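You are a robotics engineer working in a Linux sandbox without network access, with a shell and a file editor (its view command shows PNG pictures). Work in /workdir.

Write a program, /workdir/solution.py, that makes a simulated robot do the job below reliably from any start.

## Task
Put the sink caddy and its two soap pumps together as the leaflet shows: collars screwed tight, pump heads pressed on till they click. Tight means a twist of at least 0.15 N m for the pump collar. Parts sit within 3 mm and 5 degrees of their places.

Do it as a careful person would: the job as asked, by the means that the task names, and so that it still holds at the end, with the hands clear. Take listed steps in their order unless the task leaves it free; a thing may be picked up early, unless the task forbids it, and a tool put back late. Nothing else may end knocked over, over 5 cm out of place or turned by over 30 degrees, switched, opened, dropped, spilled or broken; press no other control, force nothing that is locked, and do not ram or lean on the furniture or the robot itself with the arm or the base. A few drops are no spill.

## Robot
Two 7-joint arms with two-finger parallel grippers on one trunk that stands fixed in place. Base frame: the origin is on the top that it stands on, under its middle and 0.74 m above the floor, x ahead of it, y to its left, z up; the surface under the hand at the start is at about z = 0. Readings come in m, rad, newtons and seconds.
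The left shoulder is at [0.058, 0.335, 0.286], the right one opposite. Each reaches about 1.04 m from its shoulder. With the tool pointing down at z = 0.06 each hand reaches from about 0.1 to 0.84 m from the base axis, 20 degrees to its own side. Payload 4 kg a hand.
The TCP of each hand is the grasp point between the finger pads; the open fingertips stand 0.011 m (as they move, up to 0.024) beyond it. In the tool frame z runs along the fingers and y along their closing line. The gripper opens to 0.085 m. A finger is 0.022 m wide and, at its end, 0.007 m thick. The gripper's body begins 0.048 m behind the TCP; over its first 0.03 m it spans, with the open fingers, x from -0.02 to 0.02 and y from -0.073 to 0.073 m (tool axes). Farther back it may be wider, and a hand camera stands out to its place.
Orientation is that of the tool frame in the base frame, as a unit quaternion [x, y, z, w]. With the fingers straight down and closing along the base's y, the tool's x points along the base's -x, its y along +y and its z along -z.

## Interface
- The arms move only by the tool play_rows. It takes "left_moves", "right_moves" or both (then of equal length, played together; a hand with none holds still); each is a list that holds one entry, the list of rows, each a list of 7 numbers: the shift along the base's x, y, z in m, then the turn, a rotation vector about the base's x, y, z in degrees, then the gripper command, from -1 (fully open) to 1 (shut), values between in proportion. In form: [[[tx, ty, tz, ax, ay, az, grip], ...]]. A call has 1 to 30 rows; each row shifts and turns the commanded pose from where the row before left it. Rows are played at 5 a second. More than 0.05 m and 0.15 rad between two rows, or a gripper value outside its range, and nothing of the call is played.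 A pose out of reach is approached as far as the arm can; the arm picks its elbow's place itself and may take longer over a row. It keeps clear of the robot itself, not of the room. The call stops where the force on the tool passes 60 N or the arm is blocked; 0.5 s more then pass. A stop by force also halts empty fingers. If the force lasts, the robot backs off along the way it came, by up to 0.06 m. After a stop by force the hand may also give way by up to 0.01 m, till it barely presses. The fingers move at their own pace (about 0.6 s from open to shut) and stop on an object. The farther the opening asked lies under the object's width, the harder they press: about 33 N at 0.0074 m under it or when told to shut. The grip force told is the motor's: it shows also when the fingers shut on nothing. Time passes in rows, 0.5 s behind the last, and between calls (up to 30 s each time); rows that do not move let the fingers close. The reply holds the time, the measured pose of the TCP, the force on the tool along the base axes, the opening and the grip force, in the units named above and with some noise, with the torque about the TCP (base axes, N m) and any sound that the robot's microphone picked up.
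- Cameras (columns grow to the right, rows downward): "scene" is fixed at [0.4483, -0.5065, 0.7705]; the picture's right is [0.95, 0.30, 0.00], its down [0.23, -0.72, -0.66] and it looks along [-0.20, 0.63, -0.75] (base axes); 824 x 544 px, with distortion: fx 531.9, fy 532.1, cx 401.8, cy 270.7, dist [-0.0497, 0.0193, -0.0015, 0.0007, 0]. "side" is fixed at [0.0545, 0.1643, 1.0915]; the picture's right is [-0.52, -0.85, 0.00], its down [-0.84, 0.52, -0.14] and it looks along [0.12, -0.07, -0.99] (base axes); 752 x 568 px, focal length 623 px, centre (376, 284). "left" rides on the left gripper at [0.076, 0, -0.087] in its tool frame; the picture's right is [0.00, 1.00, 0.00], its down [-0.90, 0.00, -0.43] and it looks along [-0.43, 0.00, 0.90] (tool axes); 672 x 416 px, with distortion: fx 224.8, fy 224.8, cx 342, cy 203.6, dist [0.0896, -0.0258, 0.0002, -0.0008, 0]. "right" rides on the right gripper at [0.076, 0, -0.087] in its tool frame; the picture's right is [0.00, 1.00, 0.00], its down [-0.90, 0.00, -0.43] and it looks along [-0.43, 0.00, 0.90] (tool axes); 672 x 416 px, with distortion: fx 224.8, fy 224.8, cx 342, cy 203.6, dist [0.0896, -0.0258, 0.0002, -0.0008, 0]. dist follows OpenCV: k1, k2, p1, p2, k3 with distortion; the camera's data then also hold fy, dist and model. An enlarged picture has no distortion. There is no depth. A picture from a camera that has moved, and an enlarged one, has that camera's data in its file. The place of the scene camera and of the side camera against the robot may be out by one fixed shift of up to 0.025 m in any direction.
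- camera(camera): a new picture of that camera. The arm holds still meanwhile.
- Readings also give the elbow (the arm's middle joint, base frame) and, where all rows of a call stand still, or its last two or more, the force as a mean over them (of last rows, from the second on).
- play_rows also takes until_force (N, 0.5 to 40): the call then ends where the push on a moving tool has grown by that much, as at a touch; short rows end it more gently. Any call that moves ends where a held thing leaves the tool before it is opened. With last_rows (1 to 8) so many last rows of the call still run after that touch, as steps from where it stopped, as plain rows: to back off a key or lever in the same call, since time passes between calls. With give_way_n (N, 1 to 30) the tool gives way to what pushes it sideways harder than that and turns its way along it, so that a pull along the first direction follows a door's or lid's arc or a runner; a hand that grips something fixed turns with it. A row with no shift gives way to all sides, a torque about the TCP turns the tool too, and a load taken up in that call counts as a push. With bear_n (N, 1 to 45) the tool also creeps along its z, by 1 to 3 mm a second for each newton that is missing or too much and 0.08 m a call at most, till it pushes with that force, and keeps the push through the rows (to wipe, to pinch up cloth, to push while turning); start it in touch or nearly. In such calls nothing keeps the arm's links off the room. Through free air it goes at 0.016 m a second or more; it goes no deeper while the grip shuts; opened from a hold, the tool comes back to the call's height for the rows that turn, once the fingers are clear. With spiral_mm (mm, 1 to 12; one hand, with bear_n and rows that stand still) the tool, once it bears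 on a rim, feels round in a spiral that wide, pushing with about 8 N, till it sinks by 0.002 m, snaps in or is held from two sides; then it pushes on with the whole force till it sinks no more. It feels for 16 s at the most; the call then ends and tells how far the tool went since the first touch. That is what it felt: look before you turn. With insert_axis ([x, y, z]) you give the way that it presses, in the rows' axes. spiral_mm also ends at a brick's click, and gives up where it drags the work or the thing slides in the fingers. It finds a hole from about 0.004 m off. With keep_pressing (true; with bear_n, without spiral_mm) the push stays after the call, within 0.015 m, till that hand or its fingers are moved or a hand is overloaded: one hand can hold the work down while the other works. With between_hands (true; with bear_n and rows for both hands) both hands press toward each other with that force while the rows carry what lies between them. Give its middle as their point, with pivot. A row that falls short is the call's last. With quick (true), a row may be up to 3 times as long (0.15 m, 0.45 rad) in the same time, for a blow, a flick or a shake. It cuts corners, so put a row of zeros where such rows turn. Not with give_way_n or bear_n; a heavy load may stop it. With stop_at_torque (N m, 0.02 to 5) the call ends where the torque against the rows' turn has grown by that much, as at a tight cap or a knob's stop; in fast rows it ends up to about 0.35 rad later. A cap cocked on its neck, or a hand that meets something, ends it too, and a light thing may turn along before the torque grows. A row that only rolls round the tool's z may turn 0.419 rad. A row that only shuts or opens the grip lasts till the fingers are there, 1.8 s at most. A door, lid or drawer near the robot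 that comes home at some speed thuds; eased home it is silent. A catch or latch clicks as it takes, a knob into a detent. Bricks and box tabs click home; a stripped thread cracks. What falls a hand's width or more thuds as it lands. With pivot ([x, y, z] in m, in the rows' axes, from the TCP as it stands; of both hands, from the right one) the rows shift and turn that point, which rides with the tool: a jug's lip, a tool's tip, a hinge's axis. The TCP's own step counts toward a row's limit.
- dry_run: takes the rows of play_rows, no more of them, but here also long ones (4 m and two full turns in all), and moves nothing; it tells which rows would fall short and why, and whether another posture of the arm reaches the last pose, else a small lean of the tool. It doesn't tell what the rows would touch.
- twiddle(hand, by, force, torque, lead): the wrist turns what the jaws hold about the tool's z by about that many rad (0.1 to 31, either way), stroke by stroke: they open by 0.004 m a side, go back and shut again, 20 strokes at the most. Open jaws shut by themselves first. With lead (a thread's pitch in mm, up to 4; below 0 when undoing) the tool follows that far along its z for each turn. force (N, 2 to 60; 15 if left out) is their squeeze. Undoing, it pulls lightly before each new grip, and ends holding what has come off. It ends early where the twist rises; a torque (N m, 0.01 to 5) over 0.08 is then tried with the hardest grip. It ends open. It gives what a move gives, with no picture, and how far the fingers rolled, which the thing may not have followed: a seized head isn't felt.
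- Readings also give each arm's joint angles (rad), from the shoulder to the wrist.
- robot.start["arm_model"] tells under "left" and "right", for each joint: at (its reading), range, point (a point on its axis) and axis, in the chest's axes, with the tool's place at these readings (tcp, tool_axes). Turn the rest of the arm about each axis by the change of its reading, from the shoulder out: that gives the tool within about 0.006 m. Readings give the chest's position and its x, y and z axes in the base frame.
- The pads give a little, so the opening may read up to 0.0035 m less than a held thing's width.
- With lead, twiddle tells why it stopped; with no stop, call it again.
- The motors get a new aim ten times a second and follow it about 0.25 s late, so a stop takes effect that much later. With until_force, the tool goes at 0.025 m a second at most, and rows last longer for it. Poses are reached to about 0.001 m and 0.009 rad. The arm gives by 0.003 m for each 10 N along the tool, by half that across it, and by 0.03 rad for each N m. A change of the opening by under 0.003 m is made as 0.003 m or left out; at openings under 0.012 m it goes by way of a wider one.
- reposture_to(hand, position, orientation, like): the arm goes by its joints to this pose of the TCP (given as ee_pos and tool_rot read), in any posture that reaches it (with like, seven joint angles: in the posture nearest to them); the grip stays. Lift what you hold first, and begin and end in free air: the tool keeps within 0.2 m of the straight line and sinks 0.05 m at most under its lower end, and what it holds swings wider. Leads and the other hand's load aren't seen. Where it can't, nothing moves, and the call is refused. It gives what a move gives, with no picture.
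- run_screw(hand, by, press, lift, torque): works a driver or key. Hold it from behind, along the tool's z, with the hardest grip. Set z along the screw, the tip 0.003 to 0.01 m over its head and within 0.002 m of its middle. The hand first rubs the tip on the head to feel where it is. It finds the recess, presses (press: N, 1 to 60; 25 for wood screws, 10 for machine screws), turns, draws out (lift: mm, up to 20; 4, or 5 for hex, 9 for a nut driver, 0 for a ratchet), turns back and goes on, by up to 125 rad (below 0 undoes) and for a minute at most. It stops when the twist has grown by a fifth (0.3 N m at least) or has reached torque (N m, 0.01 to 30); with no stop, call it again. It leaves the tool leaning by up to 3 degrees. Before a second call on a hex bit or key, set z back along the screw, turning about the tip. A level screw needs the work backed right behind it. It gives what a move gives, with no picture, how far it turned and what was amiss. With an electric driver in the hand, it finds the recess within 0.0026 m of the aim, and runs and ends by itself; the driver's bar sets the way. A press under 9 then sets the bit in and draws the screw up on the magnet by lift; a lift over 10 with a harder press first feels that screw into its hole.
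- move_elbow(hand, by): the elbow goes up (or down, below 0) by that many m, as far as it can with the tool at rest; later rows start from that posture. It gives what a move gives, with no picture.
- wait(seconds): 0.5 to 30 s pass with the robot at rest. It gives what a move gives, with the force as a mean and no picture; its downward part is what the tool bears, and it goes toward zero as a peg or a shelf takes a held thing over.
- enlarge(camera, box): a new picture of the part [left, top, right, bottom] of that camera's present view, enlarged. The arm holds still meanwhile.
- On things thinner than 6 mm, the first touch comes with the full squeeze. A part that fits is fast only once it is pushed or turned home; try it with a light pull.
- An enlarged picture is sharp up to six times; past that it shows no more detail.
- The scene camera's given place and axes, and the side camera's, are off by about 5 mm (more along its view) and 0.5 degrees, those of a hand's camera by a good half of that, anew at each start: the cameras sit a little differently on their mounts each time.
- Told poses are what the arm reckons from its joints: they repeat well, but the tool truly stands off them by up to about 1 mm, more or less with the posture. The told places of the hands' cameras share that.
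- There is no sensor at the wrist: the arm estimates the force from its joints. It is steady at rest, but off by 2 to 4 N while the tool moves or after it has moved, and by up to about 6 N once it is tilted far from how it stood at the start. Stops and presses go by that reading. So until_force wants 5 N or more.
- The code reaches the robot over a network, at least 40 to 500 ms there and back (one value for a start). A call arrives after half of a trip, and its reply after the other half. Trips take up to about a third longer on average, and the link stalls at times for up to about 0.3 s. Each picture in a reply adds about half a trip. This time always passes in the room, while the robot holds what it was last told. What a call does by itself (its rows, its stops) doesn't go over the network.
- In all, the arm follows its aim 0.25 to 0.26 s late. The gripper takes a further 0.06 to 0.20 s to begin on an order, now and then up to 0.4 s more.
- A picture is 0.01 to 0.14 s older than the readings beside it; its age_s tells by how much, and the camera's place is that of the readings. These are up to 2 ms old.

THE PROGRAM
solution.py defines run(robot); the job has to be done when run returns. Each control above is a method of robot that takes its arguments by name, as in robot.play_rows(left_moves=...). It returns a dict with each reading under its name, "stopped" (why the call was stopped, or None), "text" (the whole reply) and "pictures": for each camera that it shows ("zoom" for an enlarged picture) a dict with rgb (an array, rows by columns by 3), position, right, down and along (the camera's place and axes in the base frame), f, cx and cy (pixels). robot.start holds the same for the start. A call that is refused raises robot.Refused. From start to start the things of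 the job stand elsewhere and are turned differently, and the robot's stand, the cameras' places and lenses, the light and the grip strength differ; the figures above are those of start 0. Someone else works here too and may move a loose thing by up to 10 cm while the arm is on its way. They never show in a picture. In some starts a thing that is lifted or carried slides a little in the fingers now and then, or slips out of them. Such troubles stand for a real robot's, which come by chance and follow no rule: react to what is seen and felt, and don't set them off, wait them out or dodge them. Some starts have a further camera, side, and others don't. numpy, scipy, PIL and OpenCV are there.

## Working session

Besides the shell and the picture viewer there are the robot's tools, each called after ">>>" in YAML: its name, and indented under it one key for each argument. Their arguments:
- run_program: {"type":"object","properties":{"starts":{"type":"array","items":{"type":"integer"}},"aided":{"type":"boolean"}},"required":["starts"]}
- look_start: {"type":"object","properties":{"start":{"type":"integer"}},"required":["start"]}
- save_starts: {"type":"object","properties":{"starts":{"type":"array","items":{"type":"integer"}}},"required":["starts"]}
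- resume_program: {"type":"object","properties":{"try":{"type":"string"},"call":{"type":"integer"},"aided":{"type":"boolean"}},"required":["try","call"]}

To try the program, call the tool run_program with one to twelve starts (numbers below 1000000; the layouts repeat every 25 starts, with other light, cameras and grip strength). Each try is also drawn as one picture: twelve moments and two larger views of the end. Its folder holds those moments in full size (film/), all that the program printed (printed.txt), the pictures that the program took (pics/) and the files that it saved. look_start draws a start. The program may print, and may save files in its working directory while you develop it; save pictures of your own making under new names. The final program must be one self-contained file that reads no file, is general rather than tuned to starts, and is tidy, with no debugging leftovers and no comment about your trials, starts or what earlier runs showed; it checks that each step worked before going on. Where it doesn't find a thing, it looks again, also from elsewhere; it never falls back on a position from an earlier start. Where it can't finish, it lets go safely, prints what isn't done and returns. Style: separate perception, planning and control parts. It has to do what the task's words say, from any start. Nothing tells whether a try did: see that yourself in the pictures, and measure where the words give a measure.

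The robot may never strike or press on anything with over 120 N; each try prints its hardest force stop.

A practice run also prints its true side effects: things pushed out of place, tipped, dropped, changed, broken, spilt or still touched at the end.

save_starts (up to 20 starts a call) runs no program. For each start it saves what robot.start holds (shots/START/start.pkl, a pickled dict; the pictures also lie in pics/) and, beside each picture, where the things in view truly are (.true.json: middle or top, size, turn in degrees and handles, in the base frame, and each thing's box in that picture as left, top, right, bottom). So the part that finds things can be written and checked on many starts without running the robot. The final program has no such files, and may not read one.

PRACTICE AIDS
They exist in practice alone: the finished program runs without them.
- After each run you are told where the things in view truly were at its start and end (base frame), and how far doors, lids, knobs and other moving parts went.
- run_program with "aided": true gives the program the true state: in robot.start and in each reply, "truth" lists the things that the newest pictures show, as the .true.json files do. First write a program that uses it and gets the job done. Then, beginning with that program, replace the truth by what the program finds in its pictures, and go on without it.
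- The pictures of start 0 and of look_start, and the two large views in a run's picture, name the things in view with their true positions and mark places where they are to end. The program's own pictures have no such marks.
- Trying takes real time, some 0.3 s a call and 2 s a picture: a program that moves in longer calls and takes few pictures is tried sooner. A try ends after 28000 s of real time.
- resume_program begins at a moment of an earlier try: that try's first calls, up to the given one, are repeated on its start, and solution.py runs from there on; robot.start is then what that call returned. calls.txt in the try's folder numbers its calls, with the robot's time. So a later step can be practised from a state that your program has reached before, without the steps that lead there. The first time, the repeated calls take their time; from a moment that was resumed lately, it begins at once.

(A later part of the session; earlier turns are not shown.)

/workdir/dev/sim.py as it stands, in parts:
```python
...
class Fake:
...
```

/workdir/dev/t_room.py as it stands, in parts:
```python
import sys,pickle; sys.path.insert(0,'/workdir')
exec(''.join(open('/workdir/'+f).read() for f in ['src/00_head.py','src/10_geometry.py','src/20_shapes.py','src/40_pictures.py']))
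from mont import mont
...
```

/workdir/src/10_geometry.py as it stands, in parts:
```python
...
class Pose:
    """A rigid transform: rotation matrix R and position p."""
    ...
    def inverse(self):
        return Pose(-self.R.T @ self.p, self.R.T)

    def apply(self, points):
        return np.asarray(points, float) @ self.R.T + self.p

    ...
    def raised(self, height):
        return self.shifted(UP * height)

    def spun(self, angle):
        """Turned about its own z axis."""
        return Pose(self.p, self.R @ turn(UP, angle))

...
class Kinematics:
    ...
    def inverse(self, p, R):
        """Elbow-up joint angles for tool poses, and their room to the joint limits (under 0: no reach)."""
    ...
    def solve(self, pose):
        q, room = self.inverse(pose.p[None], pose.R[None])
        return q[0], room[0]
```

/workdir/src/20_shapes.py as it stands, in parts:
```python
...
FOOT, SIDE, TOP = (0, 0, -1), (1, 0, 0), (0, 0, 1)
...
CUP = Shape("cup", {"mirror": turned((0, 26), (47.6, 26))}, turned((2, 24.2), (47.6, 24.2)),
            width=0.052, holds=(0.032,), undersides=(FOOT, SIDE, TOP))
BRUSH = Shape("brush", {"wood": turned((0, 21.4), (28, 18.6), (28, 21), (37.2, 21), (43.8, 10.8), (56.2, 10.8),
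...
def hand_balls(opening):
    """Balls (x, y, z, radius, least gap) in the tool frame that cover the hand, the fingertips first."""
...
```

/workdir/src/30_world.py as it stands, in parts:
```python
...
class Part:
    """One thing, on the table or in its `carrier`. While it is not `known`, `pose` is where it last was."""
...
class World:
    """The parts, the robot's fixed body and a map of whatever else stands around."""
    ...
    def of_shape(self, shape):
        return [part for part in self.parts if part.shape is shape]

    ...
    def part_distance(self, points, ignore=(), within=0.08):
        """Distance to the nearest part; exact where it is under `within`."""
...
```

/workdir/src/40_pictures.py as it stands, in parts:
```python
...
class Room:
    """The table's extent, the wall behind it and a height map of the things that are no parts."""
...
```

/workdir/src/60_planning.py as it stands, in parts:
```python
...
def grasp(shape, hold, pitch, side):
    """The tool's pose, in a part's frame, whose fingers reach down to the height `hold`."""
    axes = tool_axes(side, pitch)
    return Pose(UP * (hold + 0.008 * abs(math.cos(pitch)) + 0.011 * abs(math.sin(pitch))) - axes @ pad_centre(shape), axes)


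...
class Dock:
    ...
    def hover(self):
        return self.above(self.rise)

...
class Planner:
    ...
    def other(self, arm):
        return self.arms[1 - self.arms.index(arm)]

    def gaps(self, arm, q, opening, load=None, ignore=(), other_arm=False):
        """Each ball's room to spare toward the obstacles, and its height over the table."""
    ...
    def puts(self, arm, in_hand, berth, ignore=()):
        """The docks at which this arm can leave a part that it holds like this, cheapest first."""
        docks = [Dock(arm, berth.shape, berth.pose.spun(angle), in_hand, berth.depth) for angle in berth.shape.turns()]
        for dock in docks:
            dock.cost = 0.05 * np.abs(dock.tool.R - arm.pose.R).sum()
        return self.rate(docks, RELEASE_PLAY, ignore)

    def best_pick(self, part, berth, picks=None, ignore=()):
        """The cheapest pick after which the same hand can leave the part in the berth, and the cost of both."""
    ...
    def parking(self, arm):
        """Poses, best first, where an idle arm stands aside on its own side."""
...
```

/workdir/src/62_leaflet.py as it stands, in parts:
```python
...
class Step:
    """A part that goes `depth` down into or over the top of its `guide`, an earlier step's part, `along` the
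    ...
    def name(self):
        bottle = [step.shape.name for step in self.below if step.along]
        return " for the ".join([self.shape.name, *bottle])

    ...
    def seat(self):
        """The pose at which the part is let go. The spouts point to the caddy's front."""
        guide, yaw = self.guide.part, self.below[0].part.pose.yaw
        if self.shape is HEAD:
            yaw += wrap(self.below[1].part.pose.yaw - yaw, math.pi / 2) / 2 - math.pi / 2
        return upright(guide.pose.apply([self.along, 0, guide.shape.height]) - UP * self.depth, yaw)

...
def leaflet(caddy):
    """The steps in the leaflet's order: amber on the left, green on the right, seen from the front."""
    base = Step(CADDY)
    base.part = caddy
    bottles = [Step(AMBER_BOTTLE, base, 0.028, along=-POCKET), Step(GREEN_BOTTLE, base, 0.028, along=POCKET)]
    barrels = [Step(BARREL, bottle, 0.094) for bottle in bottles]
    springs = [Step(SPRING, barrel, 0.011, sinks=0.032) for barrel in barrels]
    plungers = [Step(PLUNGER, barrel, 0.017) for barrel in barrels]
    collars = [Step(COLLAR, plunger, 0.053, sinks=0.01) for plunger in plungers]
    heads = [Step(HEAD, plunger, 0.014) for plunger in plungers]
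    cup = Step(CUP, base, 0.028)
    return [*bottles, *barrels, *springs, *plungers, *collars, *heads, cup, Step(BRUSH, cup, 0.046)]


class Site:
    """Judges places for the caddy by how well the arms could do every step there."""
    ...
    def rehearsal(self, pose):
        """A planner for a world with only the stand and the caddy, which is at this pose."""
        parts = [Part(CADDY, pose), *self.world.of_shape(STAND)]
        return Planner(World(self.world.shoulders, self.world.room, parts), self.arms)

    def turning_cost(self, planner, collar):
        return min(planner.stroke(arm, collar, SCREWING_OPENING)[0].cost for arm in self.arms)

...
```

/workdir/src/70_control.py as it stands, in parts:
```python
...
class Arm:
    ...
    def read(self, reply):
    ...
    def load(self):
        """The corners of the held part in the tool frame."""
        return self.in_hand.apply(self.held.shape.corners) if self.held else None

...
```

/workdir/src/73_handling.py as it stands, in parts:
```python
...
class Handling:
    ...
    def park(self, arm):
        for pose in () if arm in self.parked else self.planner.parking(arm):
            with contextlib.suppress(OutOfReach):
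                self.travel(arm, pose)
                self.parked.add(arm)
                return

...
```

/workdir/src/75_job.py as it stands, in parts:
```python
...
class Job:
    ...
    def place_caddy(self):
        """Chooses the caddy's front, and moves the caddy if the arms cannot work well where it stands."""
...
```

```bash
cd /workdir; cat src/75_job.py dev/sim.py dev/log.py dev/truth.py dev/rec.py dev/mkrooms.py; head -60 dev/collect.py
```

```text
# ======================================================================================
# The job
# ======================================================================================

class Job:
    """Works through the leaflet, checks each step, and sets right what goes wrong on the way."""

    ATTEMPTS = 10

    def __init__(self, robot):
        self.robot = robot
        self.arms = [Arm(robot, side) for side in ("left", "right")]
        self.world = World([arm.kinematics.shoulder for arm in self.arms], Room(), kit())
        self.planner = Planner(self.world, self.arms)
        self.eyes = Eyes(robot, self.arms, self.world)
        self.inspector = Inspector(self.eyes, self.world)
        self.hands = Handling(self.world, self.planner, self.eyes, self.inspector)
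        self.survey = Survey(self.world, self.planner, self.eyes)
        self.caddy, = self.world.of_shape(CADDY)
        self.steps = leaflet(self.caddy)

    @property
    def holder(self):
        return next((arm for arm in self.arms if arm.held), None)

    @property
    def lost(self):
        """The parts whose place is unknown and does not follow from that of a carrier."""
        held = [arm.held for arm in self.arms]
        return [part for part in self.world.parts if not part.known and not part.carrier and part not in held]

    # ---- looking ----

    def look(self, arm, fallen):
        if not arm.held:
            arm.set_opening(WIDEST_OPENING)
        self.survey.note(self.inspector.look_for(arm, self.lost, fallen))

    def look_from_elsewhere(self, interest, wanted, fallen, least=5.0):
        """Takes the best new view that an arm can get to; tells whether there was one."""
        for arm, pose in itertools.islice(self.survey.best_views(interest, wanted, least), 6):
            with contextlib.suppress(OutOfReach):
                self.hands.travel(arm, pose)
                self.look(arm, fallen)
                return True
        return False

    def explore(self):
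        """Finds the parts and maps what else stands around them."""
        for arm in self.arms:
            self.eyes.calibrate(arm)
            self.look(arm, fallen=False)
        for wanted in (2, 4):
            while self.lost and self.look_from_elsewhere(1.0, wanted, fallen=wanted > 2, least=10 / wanted):
                pass
        if self.lost:
            raise Trouble("not found: " + ", ".join(part.shape.name for part in self.lost))
        while self.look_from_elsewhere(ramp(self.survey.distance_from(self.world.parts), 0.28, 0.14), 2, False, least=12):
            pass
        self.world.room.carve(self.world.placed)

    def search(self):
        """Looks for lost parts, first around where they last were and then all over the table."""
        self.survey.begin_anew()
        self.inspector.rejected.clear()
        self.look(self.planner.working or self.arms[0], fallen=True)
        for reach, wanted, views in ((0.12, 3, 4), (0.35, 2, 5), (2.0, 2, 8)):
            for _ in range(views):
                if not self.lost:
                    return
                interest = np.exp(-(self.survey.distance_from(self.lost) / reach) ** 2)
                if not self.look_from_elsewhere(interest, wanted, fallen=True, least=1.0):
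                    break
        if self.lost:
            raise Trouble("not found again: " + ", ".join(part.shape.name for part in self.lost))

    # ---- the steps ----

    def place_caddy(self):
        """Chooses the caddy's front, and moves the caddy if the arms cannot work well where it stands."""
        site = Site(self.planner)
        cost, pose = site.as_it_stands()
        if cost > site.GOOD + 2:
            pick, berth = site.elsewhere(cost - 1)
            if pick:
                self.hands.take(self.caddy, pick)
                self.hands.set_down(pick.arm, [berth])
                cost, pose = site.as_it_stands()
        self.world.move(self.caddy, pose)

    def fetch(self, step):
        """Takes a part for the step into a hand that can fit it, by way of the table if need be."""
        fitted = [other.part for other in self.steps]
        parts = [part for part in self.world.of_shape(step.shape) if part not in fitted]
        for _ in range(4):
            part, (pick, _) = min(((part, self.planner.best_pick(part, step.berth)) for part in parts), key=lambda x: x[1][1])
            if pick:
                return self.hands.take(part, pick)
            for part in parts:
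                pick, stop = self.planner.detour(part, step.berth)
                if pick:
                    self.hands.take(part, pick)
                    self.hands.set_down(pick.arm, itertools.chain([stop], self.planner.resting_places(part.shape, stop.pose.p)))
                    break
            else:
                break
        raise Trouble(f"no hand can get at the {step.name}")

    def put_aside(self):
        arm = self.holder
        self.hands.set_down(arm, self.planner.resting_places(arm.held.shape, arm.pose.p))

    def perform(self, step):
        if not step.part:
            if not self.holder:
                self.fetch(step)
            try:
                self.hands.fit(self.holder, step)
            except Blocked:
                self.hands.withdraw()
                self.put_aside()
                raise
            if step.shape is SPRING:
                self.world.move(step.part, step.seat.raised(-step.sinks))
            self.hands.withdraw()
        if step.shape is COLLAR:
            self.hands.screw(step)
            self.world.move(step.part, step.part.pose.raised(-step.sinks))
            self.hands.withdraw()
        step.done = True

    def persist(self, action, *arguments):
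        """Repeats an action until it has worked, looking first for whatever has gone astray."""
        for _ in range(self.ATTEMPTS):
            try:
                self.hands.withdraw()
                if self.lost:
                    self.search()
                return action(*arguments)
            except Trouble as trouble:
                print(f"Setback: {trouble}.")
                if isinstance(trouble, Slipped):
                    self.arms[0].rest(2)
        raise Trouble("too many setbacks")

    def carry_out(self):
        self.explore()
        self.persist(self.place_caddy)
        for step in self.steps:
            self.persist(self.perform, step)

    def stand_clear(self):
        """Puts down whatever is still held and takes both hands away."""
        for action in (self.hands.withdraw, lambda: self.holder and self.put_aside(), self.hands.withdraw,
                       *(functools.partial(self.hands.park, arm) for arm in self.arms)):
            with contextlib.suppress(Trouble, self.robot.Refused):
                action()


def run(robot):
    job = Job(robot)
    try:
        job.carry_out()
    except (Trouble, robot.Refused) as trouble:
        print(f"Cannot go on: {trouble}.")
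    job.stand_clear()
    undone = [step.name for step in job.steps if not step.done]
    print("Not done: " + ", ".join(undone) if undone else "All steps are done.")
"""offline run of the job's logic with a kinematic robot and perfect sight"""
from rec import *
import time, traceback
G = source(); globals().update({k: v for k, v in G.items() if not k.startswith("__")})
np.set_printoptions(precision=3, suppress=True, linewidth=200)
VERBOSE = os.environ.get("V")
class Fake:
    class Refused(Exception): pass
    def __init__(s, k):
        s.start = pickle.load(open(f"/workdir/shots/{k}/start.pkl", "rb")); s.t = 0; s.n = dict(rows=0, repost=0)
        s.kin = {d: Kinematics(s.start, d) for d in ("left", "right")}
        s.q = {d: np.array(s.start[d + "_joint angles"]) for d in s.kin}; s.w = {d: 0.085 for d in s.kin}; s.turned = 0
    def pose(s, d): p, R, _, _ = s.kin[d].forward(s.q[d][None]); return Pose(p[0], R[0])
    def reply(s, stopped=None, **more):
        r = dict(stopped=stopped, text="", **more)
        for d in s.kin:
            P = s.pose(d); r.update({d + "_ee_pos": P.p, d + "_tool_rot": Rotation.from_matrix(P.R).as_quat(), d + "_joint angles": s.q[d].copy(), d + "_gripper_width": s.w[d]})
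        return r
    def goto(s, d, P):
        q = s.q[d][None].copy()
        for _ in range(3): s.kin[d]._approach(q, P.p[None], P.R[None], list(range(7)))
        s.q[d] = np.clip(q[0], *s.kin[d].limits.T)
    def play_rows(s, until_force=None, **k):
        d = "left" if "left_moves" in k else "right"; rows = k[d + "_moves"][0]; P = s.pose(d); dock = s.job.hands.dock; s.t += 0.7
        arm = s.job.arms[d == "right"]
        for row in rows:
            assert np.linalg.norm(row[:3]) <= 0.05 and np.linalg.norm(np.radians(row[3:6])) <= 0.419
            P = Pose(P.p + row[:3], Rotation.from_rotvec(row[3:6], degrees=True).as_matrix() @ P.R); s.t += 0.2
            if until_force and arm.held and P.p[2] < dock.tool.p[2] - 0.0005:
                s.goto(d, dock.tool); r = s.reply("touch"); r["text"] = "heard: snap"; return r
            s.goto(d, P); w = (1 - row[6]) / 2 * 0.085
            s.w[d] = dock.shape.width if row[6] == 1 and dock else (s.w[d] if row[6] == 1 else w)
        return s.reply()
    def reposture_to(s, hand, position, orientation, like):
        s.t += 1.25 + 2.8 * np.abs(s.q[hand] - like).max(); s.n["repost"] += 1
        s.q[hand] = np.array(like); s.goto(hand, Pose(position, Rotation.from_quat(orientation).as_matrix())); return s.reply()
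    def twiddle(s, hand, by, **k):
        s.t += 4.5 + 2 * by; s.turned += by; done = s.turned > 18.8
        P = s.pose(hand)
        for a in np.linspace(0, by, 12): s.goto(hand, P.spun(a))
        if done: s.turned = 0
        return s.reply("torque" if done else None, **{"fingers rolled": by})
    def wait(s, seconds): return s.reply()
def simulate(k, change=None):
    robot = Fake(k); job = robot.job = Job(robot); data = pickle.load(open(f"/workdir/tmp/room{k}.pkl", "rb"))
    job.world.room.__dict__.update(data["room"])
    for part, (p, R) in zip(job.world.parts, data["poses"]): part.pose, part.known = Pose(p, R), True
    job.explore = lambda: None
    job.eyes.close = lambda *a, **k: None
    job.inspector.measure = lambda *a, **k: True
    job.inspector.measure_held = lambda *a, **k: None
    job.inspector.seated = lambda *a, **k: 0.0
    if change: change(job)
    notes = []
    enter = job.hands.enter
    def logged(dock):
        tilt = math.degrees(math.acos(min(1, -dock.tool.R[2, 2]))) * np.sign(dock.tool.R[2, 0])
        notes.append("%s%s:%s%.0f(%.1f)" % ("+" if dock.arm.held else "", dock.shape.name[:4], dock.arm.side[0], tilt, dock.cost))
        if VERBOSE: print(notes[-1], dock.tool.p, "t %.0f cpu %.0f" % (robot.t, time.process_time()), flush=True)
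        enter(dock)
    job.hands.enter = logged
    c0 = time.process_time()
    try: job.carry_out()
    except Trouble as e: print("FAILED", e)
    job.stand_clear()
    print(k, "done", sum(s.done for s in job.steps), "t %.0f cpu %.0f" % (robot.t, time.process_time() - c0), robot.n, "parked", len(job.hands.parked)); print("   ", " ".join(notes), flush=True)
    return job
if __name__ == "__main__":
    for k in map(int, sys.argv[1:]): simulate(k)

import time as _time
_T0 = _time.time()
np.set_printoptions(precision=4, suppress=True, linewidth=200)
def log(*a):
    with open("log.txt", "a") as f:
        print("%5.0f %4.0f" % (_time.time() - _T0, _time.process_time()), *a, file=f)

NAMES = {"sink caddy": CADDY, "amber soap bottle": AMBER_BOTTLE, "green soap bottle": GREEN_BOTTLE, "pump barrel": BARREL,
         "pump spring": SPRING, "pump plunger": PLUNGER, "pump collar": COLLAR, "pump head": HEAD, "brush cup": CUP, "pot brush": BRUSH}
def truth_pose(t):
    shape = NAMES[t["name"]]; yaw = math.radians(t["yaw"]); p = np.array([*t["centre"][:2], t["foot_top_z"][0]])
    if shape is HEAD:
        yaw -= math.pi / 2; p = p - heading(yaw) * 0.0135
    return upright(p, yaw)
class TruthRoom:
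    def __init__(s, boxes, wall): s.boxes, s.wall = boxes, wall
    def distance(s, p):
        d = [s.wall[1] - p @ heading(s.wall[0])]
        for pose, half in s.boxes:
            q = (p - pose.p) @ pose.R
            d.append(np.maximum(Block([-half[0], -half[1], 0], [half[0], half[1], half[2]]).distance(q), 0))
        return np.minimum.reduce(d)
"""offline access to recordings"""
import pickle, glob, sys, os, json
import numpy as np, cv2
sys.path.insert(0, "/workdir")
def source(*extra):
    files = ["src/00_head.py", "dev/log.py"] + sorted(glob.glob("/workdir/src/[1-7]*.py")) + ["dev/truth.py", *extra]
    g = {}
    for f in files:
        f = f if f.startswith("/") else "/workdir/" + f
        exec(compile(open(f).read(), f, "exec"), g)
    g["log"] = print
    return g
def load(f):
    d = pickle.load(open(f, "rb"))
    for p in d["pictures"].values(): p["rgb"] = cv2.imdecode(p["rgb"], 1)
    return d
def records(run): return sorted(glob.glob(f"/workdir/runs/{run}/rec/*.pkl"))
"""rooms (uncarved views) for layouts 0-11 from the recorded surveys"""
from rec import *
G = source(); globals().update({k: v for k, v in G.items() if not k.startswith("__")})
MOUNTS = {k: Pose(*v) for k, v in pickle.load(open("/workdir/tmp/mounts.pkl", "rb")).items()}
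RUNS = ["015_start0", "015_start26"] + ["017_start%d" % k for k in range(27, 37)]
def true_parts(k):
    th = {}
    for f in glob.glob(f"/workdir/shots/{k}/pics/*.true.json"):
        for t in json.load(open(f))["things"]: th[t["name"], tuple(t["centre"])] = t
    return th
for k, run in enumerate(RUNS):
    fs = records(run); st = load(fs[0]); st["text"] = ""
    class R: start = st
    arms = [Arm(R, s) for s in ("left", "right")]; world = World([a.kinematics.shoulder for a in arms], Room(), kit())
    eyes = Eyes(R, arms, world); eyes.mounts = {a.side: MOUNTS[run, a.side] for a in arms}
    for a in arms: world.room.add(Scan(eyes.develop(st["pictures"][a.side], a)))
    th = true_parts(k); n = 0
    for f in fs[1:]:
        d = pickle.load(open(f, "rb"))
        if d["tag"] != "survey": continue
        d = load(f); d["text"] = ""
        for a in arms: a.read(d)
        world.room.add(Scan(eyes.develop(d["pictures"][d["cam"]], {a.side: a for a in arms}[d["cam"]]))); n += 1
        for t in d["truth"]:
            if not any(t["name"] == a and np.linalg.norm(np.subtract(b, t["centre"])) < 0.01 for a, b in th): th[t["name"], tuple(t["centre"])] = t
    b, g = (np.mean([t["centre"] for t in th.values() if t["name"] == nm], 0) for nm in ("pump barrel", "pump plunger"))
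    world.move(world.of_shape(STAND)[0], upright((b + g) / 2 * [1, 1, 0], math.atan2(*(b - g)[1::-1])))
    for t in th.values():
        if t["name"] in NAMES and NAMES[t["name"]] not in (BARREL, PLUNGER):
            world.move(next(p for p in world.of_shape(NAMES[t["name"]]) if not p.known), truth_pose(t))
    r = world.room; r.carve(world.placed)
    im = np.dstack([r.table * 60, r.bare * 90, np.clip(r.heights * 700 + 60 * (r.heights > 0), 0, 255)]).astype(np.uint8)
    for p in world.placed:
        for c in np.rint((p.corners - r.ORIGIN) / r.CELL).astype(int): im[c[0], c[1]] = 255
    for s in world.shoulders + [np.zeros(3)]:
        c = np.rint((s - r.ORIGIN) / r.CELL).astype(int); cv2.circle(im, (c[1], c[0]), 5, (0, 255, 255), 1)
    cv2.imwrite(f"/workdir/tmp/room{k}.png", cv2.resize(im[::-1, ::-1], None, fx=2, fy=2, interpolation=cv2.INTER_NEAREST))
    print(k, n, r.wall, [p.shape.name for p in world.parts if not p.known], flush=True)
    pickle.dump(dict(room={a: b for a, b in r.__dict__.items() if a not in ("views",)}, poses=[(p.pose.p, p.pose.R) for p in world.parts]), open(f"/workdir/tmp/room{k}.pkl", "wb"))
from mont import mont
mont([cv2.imread(f"/workdir/tmp/room{k}.png") for k in range(12)], 3, "/workdir/tmp/m1.png", 1, list(map(str, range(12))))

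import json, glob, os, pickle, re
class Recorder:
    """wraps robot: stores every picture with readings and truth"""
    def __init__(s, robot): s._r = robot; s.n = 0; s.tag = "start"; s.truth = []; s.start = robot.start; s.Refused = robot.Refused; s.last = robot.start; os.makedirs("rec", exist_ok=True); s.save(robot.start, "start")
    def save(s, r, cam):
        d = {k: v for k, v in r.items() if k not in ("text",)}; d["tag"] = s.tag; d["cam"] = cam
        d["pictures"] = {c: {**p, "rgb": cv2.imencode(".png", p["rgb"], [cv2.IMWRITE_PNG_COMPRESSION, 1])[1]} for c, p in r["pictures"].items()}
        pickle.dump(d, open("rec/%03d.pkl" % s.n, "wb")); s.n += 1
    def __getattr__(s, name):
        f = getattr(s._r, name)
        def g(**k):
            r = f(**k)
            if r.get("truth"): s.truth = r["truth"]
            if "heard" in r["text"]: log("HEARD", [l for l in r["text"].split("\n") if "heard" in l])
            if r.get("pictures"): s.save({**{a: b for a, b in s.last.items() if a.startswith(("left", "right"))}, **r}, k.get("camera"))
            if "left_ee_pos" in r: s.last = r
            return r
        return g
class Job:
    def __init__(s, robot):
        s.robot = robot = Recorder(robot)
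        s.k = int(re.search(r"start(\d+)", os.getcwd()).group(1)) % 25
        s.arms = [Arm(robot, side) for side in ("left", "right")]
        s.world = World([a.kinematics.shoulder for a in s.arms], Room())
        s.planner = Planner(s.world, s.arms); s.eyes = Eyes(robot, s.arms, s.world); s.active = None
    def survey(s):
        sv = Survey(s.world, s.planner, s.eyes); seen = {}
        for pic, _ in s.world.room.views: sv.note(pic)
        for n in range(12):
            for arm, pose in sv.best_views():
                try: s.travel(arm, pose); break
                except OutOfReach as e: log("view", e)
            else: break
            s.robot.tag = "survey"; pic = s.eyes.wide(arm); s.world.room.add(pic, s.eyes.palettes[arm.side]); sv.note(pic)
            for t in list(s.robot.truth):
                key = (t["name"], round(t["centre"][0] * 30), round(t["centre"][1] * 30)); uv = pic.project(np.array(t["centre"]))
                if t["name"] != "leaflet" and seen.get(key, 0) < 1 and pic.inside(uv, 15) and not pic.lookup(pic.hidden, uv) and np.linalg.norm(t["centre"] - pic.camera.p) < 0.62:
                    seen[key] = seen.get(key, 0) + 1; s.robot.tag = "zoom " + t["name"]
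                    s.eyes.close(arm, np.array(t["centre"]) + np.random.uniform(-0.015, 0.015, 3), max(0.055, max(t["size"]) / 2 + 0.02))
        th = {}
        for f in glob.glob(f"/workdir/shots/{s.k}/pics/*.true.json"):
            for t in json.load(open(f))["things"]: th[t["name"], tuple(t["centre"])] = t
        s.world.parts = [Part(NAMES[t["name"]], truth_pose(t)) for _, t in sorted(th.items()) if t["name"] in NAMES]
        b = np.mean([p.pose.p for p in s.world.of_shape(BARREL)], 0); g = np.mean([p.pose.p for p in s.world.of_shape(PLUNGER)], 0)
        s.world.parts.append(Part(STAND, upright((b + g) / 2 * [1, 1, 0], math.atan2(*(b - g)[1::-1]))))
        s.world.room.carve([(p.pose.apply(sol.corners())[:, None] + 0.004 * BALL).reshape(-1, 3) for p in s.world.parts for sol in p.shape.solids])
        r = s.world.room; im = np.dstack([r.table * 60, r.bare * 90, np.clip(r.heights * 700 + 60 * (r.heights > 0), 0, 255)]).astype(np.uint8)
        cv2.imwrite("room.png", im[::-1, ::-1]); log("surveyed", n, "wall", r.wall)
    def use(s, arm):
        other = s.planner.other(arm)
        if s.active is not arm:
            for pose in s.planner.parking(other):
                try: s.travel(other, pose); break
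                except OutOfReach as e: log("park", e)
            s.active = arm
    def travel(s, arm, goal):
        arm.straighten_elbow()
        route = s.planner.route(arm, goal)
        if route is None:
```

View /workdir/start0/pics/000_scene.png

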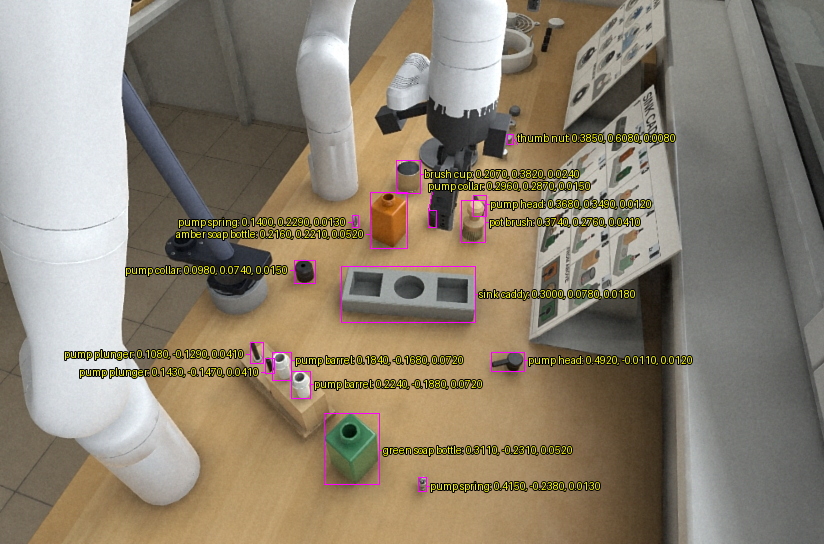

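```bash
cd /workdir/dev; export OMP_NUM_THREADS=1; cat > t_site.py <<'EOF'
from sim import *
import sim
def prep(k):
    robot = Fake(k); job = robot.job = Job(robot); data = pickle.load(open(f"/workdir/tmp/room{k}.pkl", "rb"))
    job.world.room.__dict__.update(data["room"])
    for part, (p, R) in zip(job.world.parts, data["poses"]): part.pose, part.known = Pose(p, R), True
    return job
if __name__ == "__main__":
  for k in map(int, sys.argv[1:]):
    job = prep(k); site = Site(job.planner)
    for pose in (job.caddy.pose, job.caddy.pose.spun(math.pi)):
        c0 = time.process_time()
        planner = site.rehearsal(pose)
        out = ["%.1f" % site.turning_cost(planner, Part(COLLAR, pose @ Pose((x, 0, 0.109)))) for x in (-POCKET, POCKET)]
        for step in leaflet(planner.world.parts[0]):
            best = (np.inf, 0, "")
            for pitch in PITCHES[:7]:
                holds = [grasp(step.shape, step.shape.holds[0], pitch, side).inverse() for side in (0, math.pi)[:1 + (step.shape is HEAD)]]
                if best[0] > 0.8 + 1.2 * abs(pitch):
                    for arm in job.arms:
                        for hold in holds:
                            for d in planner.puts(arm, hold, step.berth)[:1]: best = min(best, (d.cost, math.degrees(pitch), arm.side[0]))
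            out.append("%s %.1f/%.0f%s" % (step.shape.name[:4], *best))
            step.part = Part(step.shape, step.seat.raised(-step.sinks)); planner.world.parts.append(step.part)
        print(k, pose.p, "%.0f" % math.degrees(pose.yaw), "cpu %.1f" % (time.process_time() - c0), " ".join(out))
EOF
python3 t_site.py 0 1 2 3 4 5 6 7 8 9 10 11
```

```text
0 [0.3   0.078 0.   ] -168 cpu 1.0 0.4 0.5 ambe 0.6/0r gree 0.6/0r barr 0.8/0r barr 0.9/0r spri 0.9/0r spri 0.9/0r plun 0.6/0r plun 0.7/0r coll 1.0/0r coll 1.0/0r head 1.0/0r head 1.1/0r cup inf/0 brus 1.4/0r
0 [0.3   0.078 0.   ] 12 cpu 1.0 0.5 0.4 ambe 0.6/0r gree 0.6/0r barr 0.9/0r barr 0.8/0r spri 0.9/0r spri 0.9/0r plun 0.7/0r plun 0.6/0r coll 1.0/0r coll 1.0/0r head 1.1/0r head 1.0/0r cup inf/0 brus 1.2/0r
1 [ 0.315 -0.424  0.   ] 178 cpu 3.2 0.6 2.5 ambe 1.0/0r gree 1.4/-30l barr 1.2/0r barr 1.6/-30l spri 1.2/0r spri 1.7/-30l plun 0.9/0r plun 1.5/-30l coll 1.3/0r coll 1.8/-30l head 1.3/0r head 1.7/-30l cup inf/0 brus 2.5/0r
1 [ 0.315 -0.424  0.   ] -2 cpu 3.1 2.5 0.6 ambe 1.4/-30l gree 1.0/0r barr 1.6/-30l barr 1.2/0r spri 1.7/-30l spri 1.2/0r plun 1.5/-30l plun 0.9/0r coll 1.8/-30l coll 1.3/0r head 1.7/-30l head 1.3/0r cup inf/0 brus 2.5/0r
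2 [ 0.364 -0.418  0.   ] 1 cpu 2.7 1.8 inf ambe 1.4/-30l gree 1.7/15r barr 1.7/-30l barr 1.0/0r spri 1.7/-15r spri 1.1/0r plun 1.5/-30l plun 0.8/0r coll 1.9/-30l coll 1.2/0r head 1.7/-30l head 1.4/-15r cup inf/0 brus 1.8/0r
2 [ 0.364 -0.418  0.   ] -179 cpu 2.6 inf 1.8 ambe 1.7/15r gree 1.4/-30l barr 1.0/0r barr 1.7/-30l spri 1.1/0r spri 1.7/-15r plun 0.8/0r plun 1.5/-30l coll 1.2/0r coll 1.9/-30l head 1.4/-15r head 1.7/-30l cup inf/0 brus 1.7/0r
3 [0.178 0.095 0.   ] -139 cpu 0.9 0.4 0.6 ambe 0.7/0r gree 0.8/0r barr 0.8/0r barr 0.9/0r spri 0.9/0r spri 1.0/0r plun 0.6/0r plun 0.7/0r coll 1.0/0r coll 1.1/0r head 1.0/0r head 1.0/0r cup inf/0 brus 1.4/0r
3 [0.178 0.095 0.   ] 41 cpu 0.8 0.6 0.4 ambe 0.8/0r gree 0.7/0r barr 0.9/0r barr 0.8/0r spri 1.0/0r spri 0.9/0r plun 0.7/0r plun 0.6/0r coll 1.1/0r coll 1.0/0r head 1.0/0r head 1.0/0r cup inf/0 brus 1.2/0r
4 [0.31  0.284 0.   ] -74 cpu 2.2 2.0 0.5 ambe 1.2/-15r gree 0.6/0r barr 1.5/-15r barr 0.9/0r spri 1.5/-15r spri 0.9/0r plun 1.3/-15r plun 0.7/0r coll 1.7/-15r coll 1.0/0r head 2.0/30l head 0.9/0r cup inf/0 brus 1.6/0r
4 [0.31  0.284 0.   ] 106 cpu 2.2 0.5 2.0 ambe 0.6/0r gree 1.2/-15r barr 0.9/0r barr 1.5/-15r spri 0.9/0r spri 1.5/-15r plun 0.7/0r plun 1.3/-15r coll 1.0/0r coll 1.7/-15r head 0.9/0r head 2.0/30l cup inf/0 brus 1.4/0r
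5 [0.316 0.165 0.   ] -127 cpu 1.0 0.5 0.4 ambe 0.7/0r gree 0.6/0r barr 1.0/0r barr 0.8/0r spri 1.0/0r spri 0.9/0r plun 0.7/0r plun 0.6/0r coll 1.0/0r coll 1.0/0r head 1.0/0r head 0.9/0r cup inf/0 brus 1.4/0r
5 [0.316 0.165 0.   ] 53 cpu 1.0 0.4 0.5 ambe 0.6/0r gree 0.7/0r barr 0.8/0r barr 1.0/0r spri 0.9/0r spri 1.0/0r plun 0.6/0r plun 0.7/0r coll 1.0/0r coll 1.0/0r head 0.9/0r head 1.0/0r cup inf/0 brus 1.2/0r
6 [ 0.332 -0.539  0.   ] -175 cpu 1.7 0.5 1.1 ambe 0.8/0r gree 1.4/15r barr 0.9/0r barr 1.4/-15r spri 1.0/0r spri 1.4/-15r plun 0.7/0r plun 1.2/-15r coll 1.0/0r coll 1.6/-15r head 1.1/0r head 1.6/15r cup inf/0 brus 1.5/0r
6 [ 0.332 -0.539  0.   ] 5 cpu 1.6 1.1 0.5 ambe 1.4/15r gree 0.8/0r barr 1.4/-15r barr 0.9/0r spri 1.4/-15r spri 1.0/0r plun 1.2/-15r plun 0.7/0r coll 1.6/-15r coll 1.0/0r head 1.6/15r head 1.1/0r cup inf/0 brus 1.7/0r
7 [ 0.214 -0.307  0.   ] -108 cpu 2.0 0.5 inf ambe 0.6/0l gree 2.3/45r barr 0.9/0l barr 1.6/-30l spri 0.9/0l spri 1.6/-30l plun 0.7/0l plun 1.5/-30l coll 1.0/0l coll 1.8/-30l head 0.9/0l head 2.5/30r cup inf/0 brus 1.6/0l
7 [ 0.214 -0.307  0.   ] 72 cpu 1.9 inf 0.5 ambe 2.3/45r gree 0.6/0l barr 1.6/-30l barr 0.9/0l spri 1.6/-30l spri 0.9/0l plun 1.5/-30l plun 0.7/0l coll 1.8/-30l coll 1.0/0l head 2.5/30r head 0.9/0l cup inf/0 brus 1.9/0l
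8 [ 0.157 -0.015  0.   ] 92 cpu 1.0 0.5 0.5 ambe 0.6/0l gree 0.6/0r barr 0.8/0l barr 0.9/0r spri 0.9/0l spri 0.9/0r plun 0.6/0l plun 0.7/0r coll 1.0/0l coll 1.0/0r head 0.9/0l head 0.9/0r cup inf/0 brus 1.5/0l
8 [ 0.157 -0.015  0.   ] -88 cpu 1.0 0.5 0.5 ambe 0.6/0r gree 0.6/0l barr 0.9/0r barr 0.8/0l spri 0.9/0r spri 0.9/0l plun 0.7/0r plun 0.6/0l coll 1.0/0r coll 1.0/0l head 0.9/0r head 0.9/0l cup inf/0 brus 1.6/0l
9 [ 0.137 -0.087  0.   ] 108 cpu 1.3 0.5 2.0 ambe 0.6/0l gree 1.4/-15r barr 0.8/0l barr 1.1/0l spri 0.9/0l spri 1.1/0l plun 0.6/0l plun 0.8/0l coll 1.0/0l coll 1.2/0l head 0.9/0l head 1.1/0l cup inf/0 brus 1.3/0l
9 [ 0.137 -0.087  0.   ] -72 cpu 1.3 2.0 0.5 ambe 1.4/-15r gree 0.6/0l barr 1.1/0l barr 0.8/0l spri 1.1/0l spri 0.9/0l plun 0.8/0l plun 0.6/0l coll 1.2/0l coll 1.0/0l head 1.1/0l head 0.9/0l cup inf/0 brus 1.4/0l
10 [ 0.247 -0.522  0.   ] 104 cpu 2.6 0.7 2.4 ambe 0.9/0r gree 2.1/30r barr 1.2/0r barr 1.7/-30l spri 1.2/0r spri 1.7/-30l plun 0.9/0r plun 1.5/-30l coll 1.3/0r coll 1.9/-30l head 1.2/0r head 2.2/30r cup inf/0 brus 2.7/0r
10 [ 0.247 -0.522  0.   ] -76 cpu 2.6 2.4 0.7 ambe 2.0/30r gree 0.9/0r barr 1.7/-30l barr 1.2/0r spri 1.7/-30l spri 1.2/0r plun 1.5/-30l plun 0.9/0r coll 1.9/-30l coll 1.3/0r head 2.2/30r head 1.2/0r cup inf/0 brus 2.7/0r
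11 [0.226 0.199 0.   ] -30 cpu 1.8 inf 0.4 ambe 1.2/15r gree 0.6/0r barr 1.5/15r barr 0.8/0r spri 1.5/15r spri 0.9/0r plun 1.3/15r plun 0.6/0r coll 1.7/15r coll 1.0/0r head 2.2/-30r head 1.1/0r cup inf/0 brus 1.3/0r
11 [0.226 0.199 0.   ] 150 cpu 1.8 0.4 inf ambe 0.6/0r gree 1.2/15r barr 0.8/0r barr 1.5/15r spri 0.9/0r spri 1.5/15r plun 0.6/0r plun 1.3/15r coll 1.0/0r coll 1.7/15r head 1.1/0r head 2.2/-30r cup inf/0 brus 1.2/0r
```

```bash
cd /workdir/dev; export OMP_NUM_THREADS=1; cat > t_cup.py <<'EOF'
from t_site import *
caddy = Part(CADDY, Pose()); world = World([], Room(), [caddy])
for step in leaflet(caddy)[:12]:
    step.part = Part(step.shape, step.seat.raised(-step.sinks)); world.parts.append(step.part)
for lift in (0, 0.012, 0.02):
  for hold in (0.032,):
    for pitch in (0, 10, -10, 20, -20, 30, 45, -45, 60, 75, 90):
        row = []
        for side in range(-90, 91, 10):
            tool = Pose((0, 0, 0.008 + lift)) @ grasp(CUP, hold, math.radians(pitch), math.radians(side))
            b = hand_balls(0.052 + 0.007); worst = (1, 0)
            for h in np.arange(0, 0.13, 0.005):
                g = world.part_distance(tool.raised(h).apply(b[:, :3])) - b[:, 3]
                worst = min(worst, ((g - b[:, 4]).min(), (g - b[:, 4]).argmin()))
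            row.append("%4.0f/%-2d" % (worst[0] * 1000, worst[1]))
        print(lift, "%4d" % pitch, " ".join(row))
for i, x in enumerate(hand_balls(0.059)): print(i, x * 1000, end="; ")
EOF
python3 t_cup.py
```

```text
0    0  -14/23  -15/29  -14/29  -12/29   -8/29  -14/12  -27/12  -31/12  -31/12  -31/12  -29/12  -19/12   -9/12   -1/23   -8/23  -12/23  -14/23  -15/23  -14/23
0   10  -14/29  -16/29  -17/32  -15/29  -13/29   -8/11  -19/12  -20/13  -25/13  -29/13  -25/13  -15/13  -11/11   -8/11  -13/43  -15/43  -17/46  -16/43  -14/29
0  -10  -14/23  -16/37  -17/40  -15/37  -13/37   -8/11  -11/11  -17/14  -25/14  -31/14  -25/14  -18/14  -13/14   -8/11  -13/23  -15/23  -17/26  -16/23  -14/23
0   20  -13/43  -17/29  -18/29  -19/32  -17/29  -17/11  -22/11  -26/11  -30/11  -31/11  -30/11  -26/11  -22/11  -17/11  -17/43  -19/46  -18/43  -17/43  -13/43
0  -20  -13/23  -17/37  -18/37  -19/40  -17/37  -17/11  -22/11  -26/11  -30/11  -31/14  -30/11  -29/14  -26/14  -17/11  -17/23  -19/26  -18/23  -17/23  -13/23
0   30  -13/23  -18/29  -20/29  -21/31  -21/31  -25/15  -30/15  -35/11  -42/11  -47/11  -42/11  -35/11  -27/11  -18/11  -21/45  -21/45  -20/43  -18/43  -13/23
0   45  -14/37  -16/23  -23/29  -24/29  -24/29  -27/11  -41/11  -41/11  -40/11  -45/11  -40/11  -31/11  -26/33  -23/43  -24/43  -24/43  -23/43  -16/37  -14/37
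0  -45  -14/29  -16/43  -23/37  -24/37  -24/37  -23/37  -26/33  -31/11  -40/11  -45/11  -40/11  -41/11  -41/11  -27/11  -24/23  -24/23  -23/23  -16/29  -14/29
0   60   -9/37  -18/23  -21/23  -27/29  -28/31  -28/31  -24/14  -30/14  -30/14  -32/14  -28/11  -29/33  -23/44  -28/45  -28/45  -27/43  -21/37  -18/37   -9/37
0   75   -4/37  -14/23  -23/23  -27/29  -28/25  -30/25  -27/30  -32/19  -35/10  -43/10  -35/10  -32/33  -27/44  -30/39  -28/39  -27/43  -23/37  -14/37   -4/37
0   90   -8/43  -10/23  -20/23  -27/23  -27/23  -28/25  -27/30  -32/12  -36/12  -43/10  -36/12  -32/12  -27/38  -28/39  -27/37  -27/43  -20/37  -10/37   -8/43
0.012    0  -11/26  -13/32   -8/32   -7/29   -4/29  -14/12  -26/12  -29/12  -29/12  -31/12  -28/12  -18/12   -8/12    2/12   -4/23   -7/23   -8/26  -13/26  -11/26
0.012   10  -10/40  -13/26  -15/32  -13/32   -7/29   -7/12  -19/12  -19/13  -24/13  -24/13  -24/13  -15/13   -8/11   -6/11   -7/43  -13/46  -15/46  -13/40  -10/40
0.012  -10  -10/32  -13/46  -15/40  -13/40   -7/37   -6/11   -9/14  -18/14  -26/14  -29/14  -26/14  -18/14  -13/14   -6/14   -7/23  -13/26  -15/26  -13/32  -10/32
0.012   20  -10/43  -11/29  -16/26  -18/32  -16/32  -14/11  -22/13  -23/11  -26/11  -27/11  -26/11  -23/11  -19/11  -14/11  -16/46  -18/46  -16/40  -11/43  -10/43
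0.012  -20  -10/23  -11/37  -16/46  -18/40  -16/40  -14/11  -19/11  -23/11  -26/11  -30/14  -26/11  -29/14  -26/14  -14/11  -16/26  -18/26  -16/32  -11/23  -10/23
0.012   30   -9/43  -14/29  -16/32  -18/26  -18/32  -22/11  -28/11  -34/11  -41/11  -43/11  -41/11  -34/11  -26/11  -17/11  -18/46  -18/40  -15/39  -14/43   -9/43
0.012   45   -7/37  -14/29  -22/29  -22/29  -22/31  -27/11  -41/11  -41/11  -40/11  -45/11  -40/11  -31/11  -23/33  -22/43  -22/45  -22/43  -22/43  -14/43   -7/37
0.012  -45   -7/29  -14/37  -22/37  -22/37  -22/39  -22/37  -23/33  -31/11  -40/11  -45/11  -40/11  -41/11  -41/11  -27/11  -22/25  -22/23  -22/23  -14/23   -7/29
0.012   60   -8/37  -14/23  -20/29  -27/29  -27/29  -26/29  -24/14  -30/14  -30/14  -30/10  -27/14  -27/33  -21/44  -26/43  -27/43  -27/43  -20/43  -14/37   -8/37
0.012   75   -4/37  -14/23  -23/23  -27/29  -28/29  -28/31  -27/30  -28/19  -31/10  -31/10  -31/10  -28/33  -27/44  -28/45  -28/43  -27/43  -23/37  -14/37   -4/37
0.012   90    0/37  -10/23  -20/23  -27/23  -27/23  -28/25  -27/30  -32/12  -36/12  -43/10  -36/12  -32/12  -27/38  -28/39  -27/37  -27/43  -20/37  -10/37    0/37
0.02    0  -11/26  -13/32   -8/32   -1/32    2/12  -11/12  -20/12  -21/12  -22/12  -23/12  -22/12  -16/12   -7/12    3/12    2/23   -1/26   -8/26  -13/26  -11/26
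0.02   10  -11/40  -13/26  -17/32  -13/32   -5/32   -7/12  -19/12  -18/12  -19/12  -23/12  -19/12  -11/13   -4/11   -2/11   -5/46  -13/46  -17/46  -13/40  -11/40
0.02  -10  -11/32  -13/46  -17/40  -13/40   -5/40   -2/11   -7/14  -15/14  -22/14  -23/14  -22/14  -15/14  -11/14   -5/14   -5/26  -13/26  -17/26  -13/32  -11/32
0.02   20   -5/39  -10/26  -16/26  -16/32  -16/32  -10/11  -22/13  -22/13  -21/13  -26/13  -21/13  -18/11  -15/11  -12/46  -16/46  -16/46  -16/40  -10/40   -5/39
0.02  -20   -5/31  -10/46  -16/46  -16/40  -16/40  -12/40  -15/11  -18/11  -25/14  -30/14  -26/14  -29/14  -26/14  -12/14  -16/26  -16/26  -16/32  -10/32   -5/31
0.02   30   -4/43  -10/26  -16/32  -17/31  -18/32  -19/11  -25/11  -30/11  -34/11  -35/11  -34/11  -30/11  -23/11  -15/11  -18/46  -17/45  -13/39   -7/39   -4/43
0.02   45   -3/43  -12/29  -15/26  -17/25  -19/31  -27/11  -41/11  -41/11  -40/11  -45/11  -40/11  -31/11  -23/33  -19/45  -19/45  -17/39  -14/43  -12/43   -3/43
0.02  -45   -3/23  -12/37  -14/37  -17/45  -19/39  -19/39  -23/33  -31/11  -40/11  -45/11  -40/11  -41/11  -41/11  -27/11  -19/25  -17/31  -15/32  -12/23   -3/23
0.02   60   -3/37  -10/29  -20/29  -23/29  -23/29  -24/19  -24/14  -27/19  -27/11  -29/11  -27/11  -27/33  -20/33  -23/43  -23/43  -23/43  -20/43  -10/43   -3/37
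0.02   75   -3/37  -13/23  -19/29  -27/29  -28/29  -27/29  -27/30  -27/30  -26/10  -30/10  -26/10  -27/44  -27/44  -27/43  -28/43  -27/43  -19/43  -13/37   -3/37
0.02   90    0/37  -10/23  -20/23  -27/23  -27/29  -28/25  -27/30  -32/12  -36/12  -43/10  -36/12  -32/12  -27/38  -28/39  -27/43  -27/43  -20/37  -10/37    0/37
0 [ -7.5  -33.    15.83   3.5    0.7 ]; 1 [  0.   -33.    15.83   3.5    0.7 ]; 2 [  7.5  -33.    15.83   3.5    0.7 ]; 3 [ -5.   -36.5    6.33   7.     1.  ]; 4 [  5.   -36.5    6.33   7.     1.  ]; 5 [-7.5  33.   15.83  3.5   0.7 ]; 6 [ 0.   33.   15.83  3.5   0.7 ]; 7 [ 7.5  33.   15.83  3.5   0.7 ]; 8 [-5.   36.5   6.33  7.    1.  ]; 9 [ 5.   36.5   6.33  7.    1.  ]; 10 [  0.   0. -69.  20.   3.]; 11 [   0.    0. -115.   40.    6.]; 12 [ 80.   0. -99.  24.   6.]; 13 [  50.    0. -110.   20.    6.]; 14 [ -46.    0. -105.   24.    4.]; 15 [   0.    0. -150.   45.    8.]; 16 [   0.    0. -190.   45.    8.]; 17 [   0.    0. -230.   45.    8.]; 18 [   0.    0. -270.   45.    8.]; 19 [  0. -25. -80.  20.   3.]; 20 [  60.  -25. -153.   26.    6.]; 21 [ -5.   -36.5   -3.67   7.     1.  ]; 22 [ -5.   -36.5  -13.67   7.     1.  ]; 23 [-10.   -49.5  -26.67  12.     2.  ]; 24 [ -8.   -24.75 -45.    12.     2.  ]; 25 [ -8.    -57.11  -54.865  12.      2.   ]; 26 [ -8.   -61.72 -83.06  12.     2.  ]; 27 [  5.   -36.5   -3.67   7.     1.  ]; 28 [  5.   -36.5  -13.67   7.     1.  ]; 29 [ 10.   -49.5  -26.67  12.     2.  ]; 30 [  8.   -24.75 -45.    12.     2.  ]; 31 [  8.    -57.11  -54.865  12.      2.   ]; 32 [  8.   -61.72 -83.06  12.     2.  ]; 33 [  0.  25. -80.  20.   3.]; 34 [  60.   25. -153.   26.    6.]; 35 [-5.   36.5  -3.67  7.    1.  ]; 36 [ -5.    36.5  -13.67   7.     1.  ]; 37 [-10.    49.5  -26.67  12.     2.  ]; 38 [ -8.    24.75 -45.    12.     2.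  ]; 39 [ -8.     57.11  -54.865  12.      2.   ]; 40 [ -8.    61.72 -83.06  12.     2.  ]; 41 [ 5.   36.5  -3.67  7.    1.  ]; 42 [  5.    36.5  -13.67   7.     1.  ]; 43 [ 10.    49.5  -26.67  12.     2.  ]; 44 [  8.    24.75 -45.    12.     2.  ]; 45 [  8.     57.11  -54.865  12.      2.   ]; 46 [  8.    61.72 -83.06  12.     2.  ]; 
```

```bash
cd /workdir; python3 - <<'EOF'
import re
def sub(f, a, b, n=1):
    s = open(f).read(); assert s.count(a) >= 1, (f, a); open(f, "w").write(s.replace(a, b) if n == 0 else s.replace(a, b, n))
sub("src/20_shapes.py", "width=0.052, holds=(0.032,), undersides=(FOOT, SIDE, TOP))", "width=0.052, holds=(0.035, 0.02), undersides=(FOOT, SIDE, TOP))")
sub("src/62_leaflet.py", "cup = Step(CUP, base, 0.028)", "cup = Step(CUP, base, 0.014, sinks=0.014)")
EOF
cat > dev/ed.py <<'EOF'
def sub(f, a, b, n=1):
    f = f if f.startswith("/") else "/workdir/" + f
    s = open(f).read(); assert s.count(a) >= 1, (f, a); assert n == 0 or s.count(a) == n, (f, s.count(a), a); open(f, "w").write(s.replace(a, b))
EOF
cd dev; export OMP_NUM_THREADS=1; python3 t_site.py 0 2 | cut -c1-60,230-; V=1 timeout 300 python3 sim.py 0 2>&1 | head -60
```

```text
0 [0.3   0.078 0.   ] -168 cpu 0.9 0.4 0.5 ambe 0.6/0r gree 
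0 [0.3   0.078 0.   ] 12 cpu 1.0 0.5 0.4 ambe 0.6/0r gree 0.
2 [ 0.364 -0.418  0.   ] 1 cpu 2.6 1.8 inf ambe 1.4/-30l gre
2 [ 0.364 -0.418  0.   ] -179 cpu 2.3 inf 1.8 ambe 1.7/15r g
ambe:r0(1.0) [0.216 0.221 0.081] t 1 cpu 3
Setback: the right arm has no free way there.
ambe:r0(0.8) [0.216 0.221 0.081] t 1 cpu 4
Setback: the right arm has no free way there.
ambe:r0(0.8) [0.216 0.221 0.081] t 1 cpu 5
Setback: the right arm has no free way there.
ambe:r0(1.4) [0.216 0.221 0.069] t 1 cpu 5
Setback: the right arm has no free way there.
ambe:r0(1.5) [0.216 0.221 0.069] t 1 cpu 6
Setback: the right arm has no free way there.
ambe:r0(1.5) [0.216 0.221 0.069] t 6 cpu 6
Setback: the right arm has no free way there.
ambe:r30(1.3) [0.222 0.219 0.083] t 6 cpu 7
Setback: the right arm has no free way there.
ambe:r0(2.2) [0.216 0.221 0.069] t 6 cpu 8
Setback: the right arm has no free way there.
ambe:r0(2.3) [0.216 0.221 0.069] t 6 cpu 8
Setback: the right arm has no free way there.
ambe:r0(2.3) [0.216 0.221 0.069] t 6 cpu 9
Setback: the right arm has no free way there.
FAILED too many setbacks
0 done 0 t 6 cpu 8 {'rows': 0, 'repost': 0} parked 1
    ambe:r0(1.0) ambe:r0(0.8) ambe:r0(0.8) ambe:r0(1.4) ambe:r0(1.5) ambe:r0(1.5) ambe:r30(1.3) ambe:r0(2.2) ambe:r0(2.3) ambe:r0(2.3)
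```

```bash
cd /workdir/dev; export OMP_NUM_THREADS=1; cat > t_dbg.py <<'EOF'
from t_site import *
job = prep(0); job.place_caddy()
step = job.steps[0]; part = job.world.of_shape(step.shape)[0]
pick, c = job.planner.best_pick(part, step.berth); arm = pick.arm
job.hands.park(job.planner.other(arm)); o = job.planner.other(arm); print("parked", o.pose.p, o.joints, job.hands.parked)
q, room = arm.kinematics.solve(pick.hover); print(pick.hover.p, q, room)
for oa in (False, True):
    g, h = job.planner.gaps(arm, np.array([arm.joints, q]), arm.opening, None, other_arm=oa); print(g.min(1), g.argmin(1), h.min(1))
print([p.p for p in job.planner.parking(o)])
print(job.world.room.wall)
EOF
python3 t_dbg.py
```

```text
parked [0.399 0.579 0.353] [-0.363  0.262  0.374  1.415 -0.094  1.482 -2.407] set()
[0.216 0.221 0.216] [ 1.292  0.696  0.     1.144 -0.001  1.303  1.588] 0.7390938737646504
[0.013 0.011] [47 12] [0.305 0.204]
[0.013 0.006] [47 57] [0.305 0.204]
[array([0.16 , 0.503, 0.36 ]), array([0.16 , 0.503, 0.36 ]), array([0.06, 0.53, 0.36]), array([0.06, 0.53, 0.36]), array([0.159, 0.697, 0.36 ]), array([0.159, 0.697, 0.36 ])]
(array([1., 0., 0.], dtype=float32), np.float64(0.73))
```

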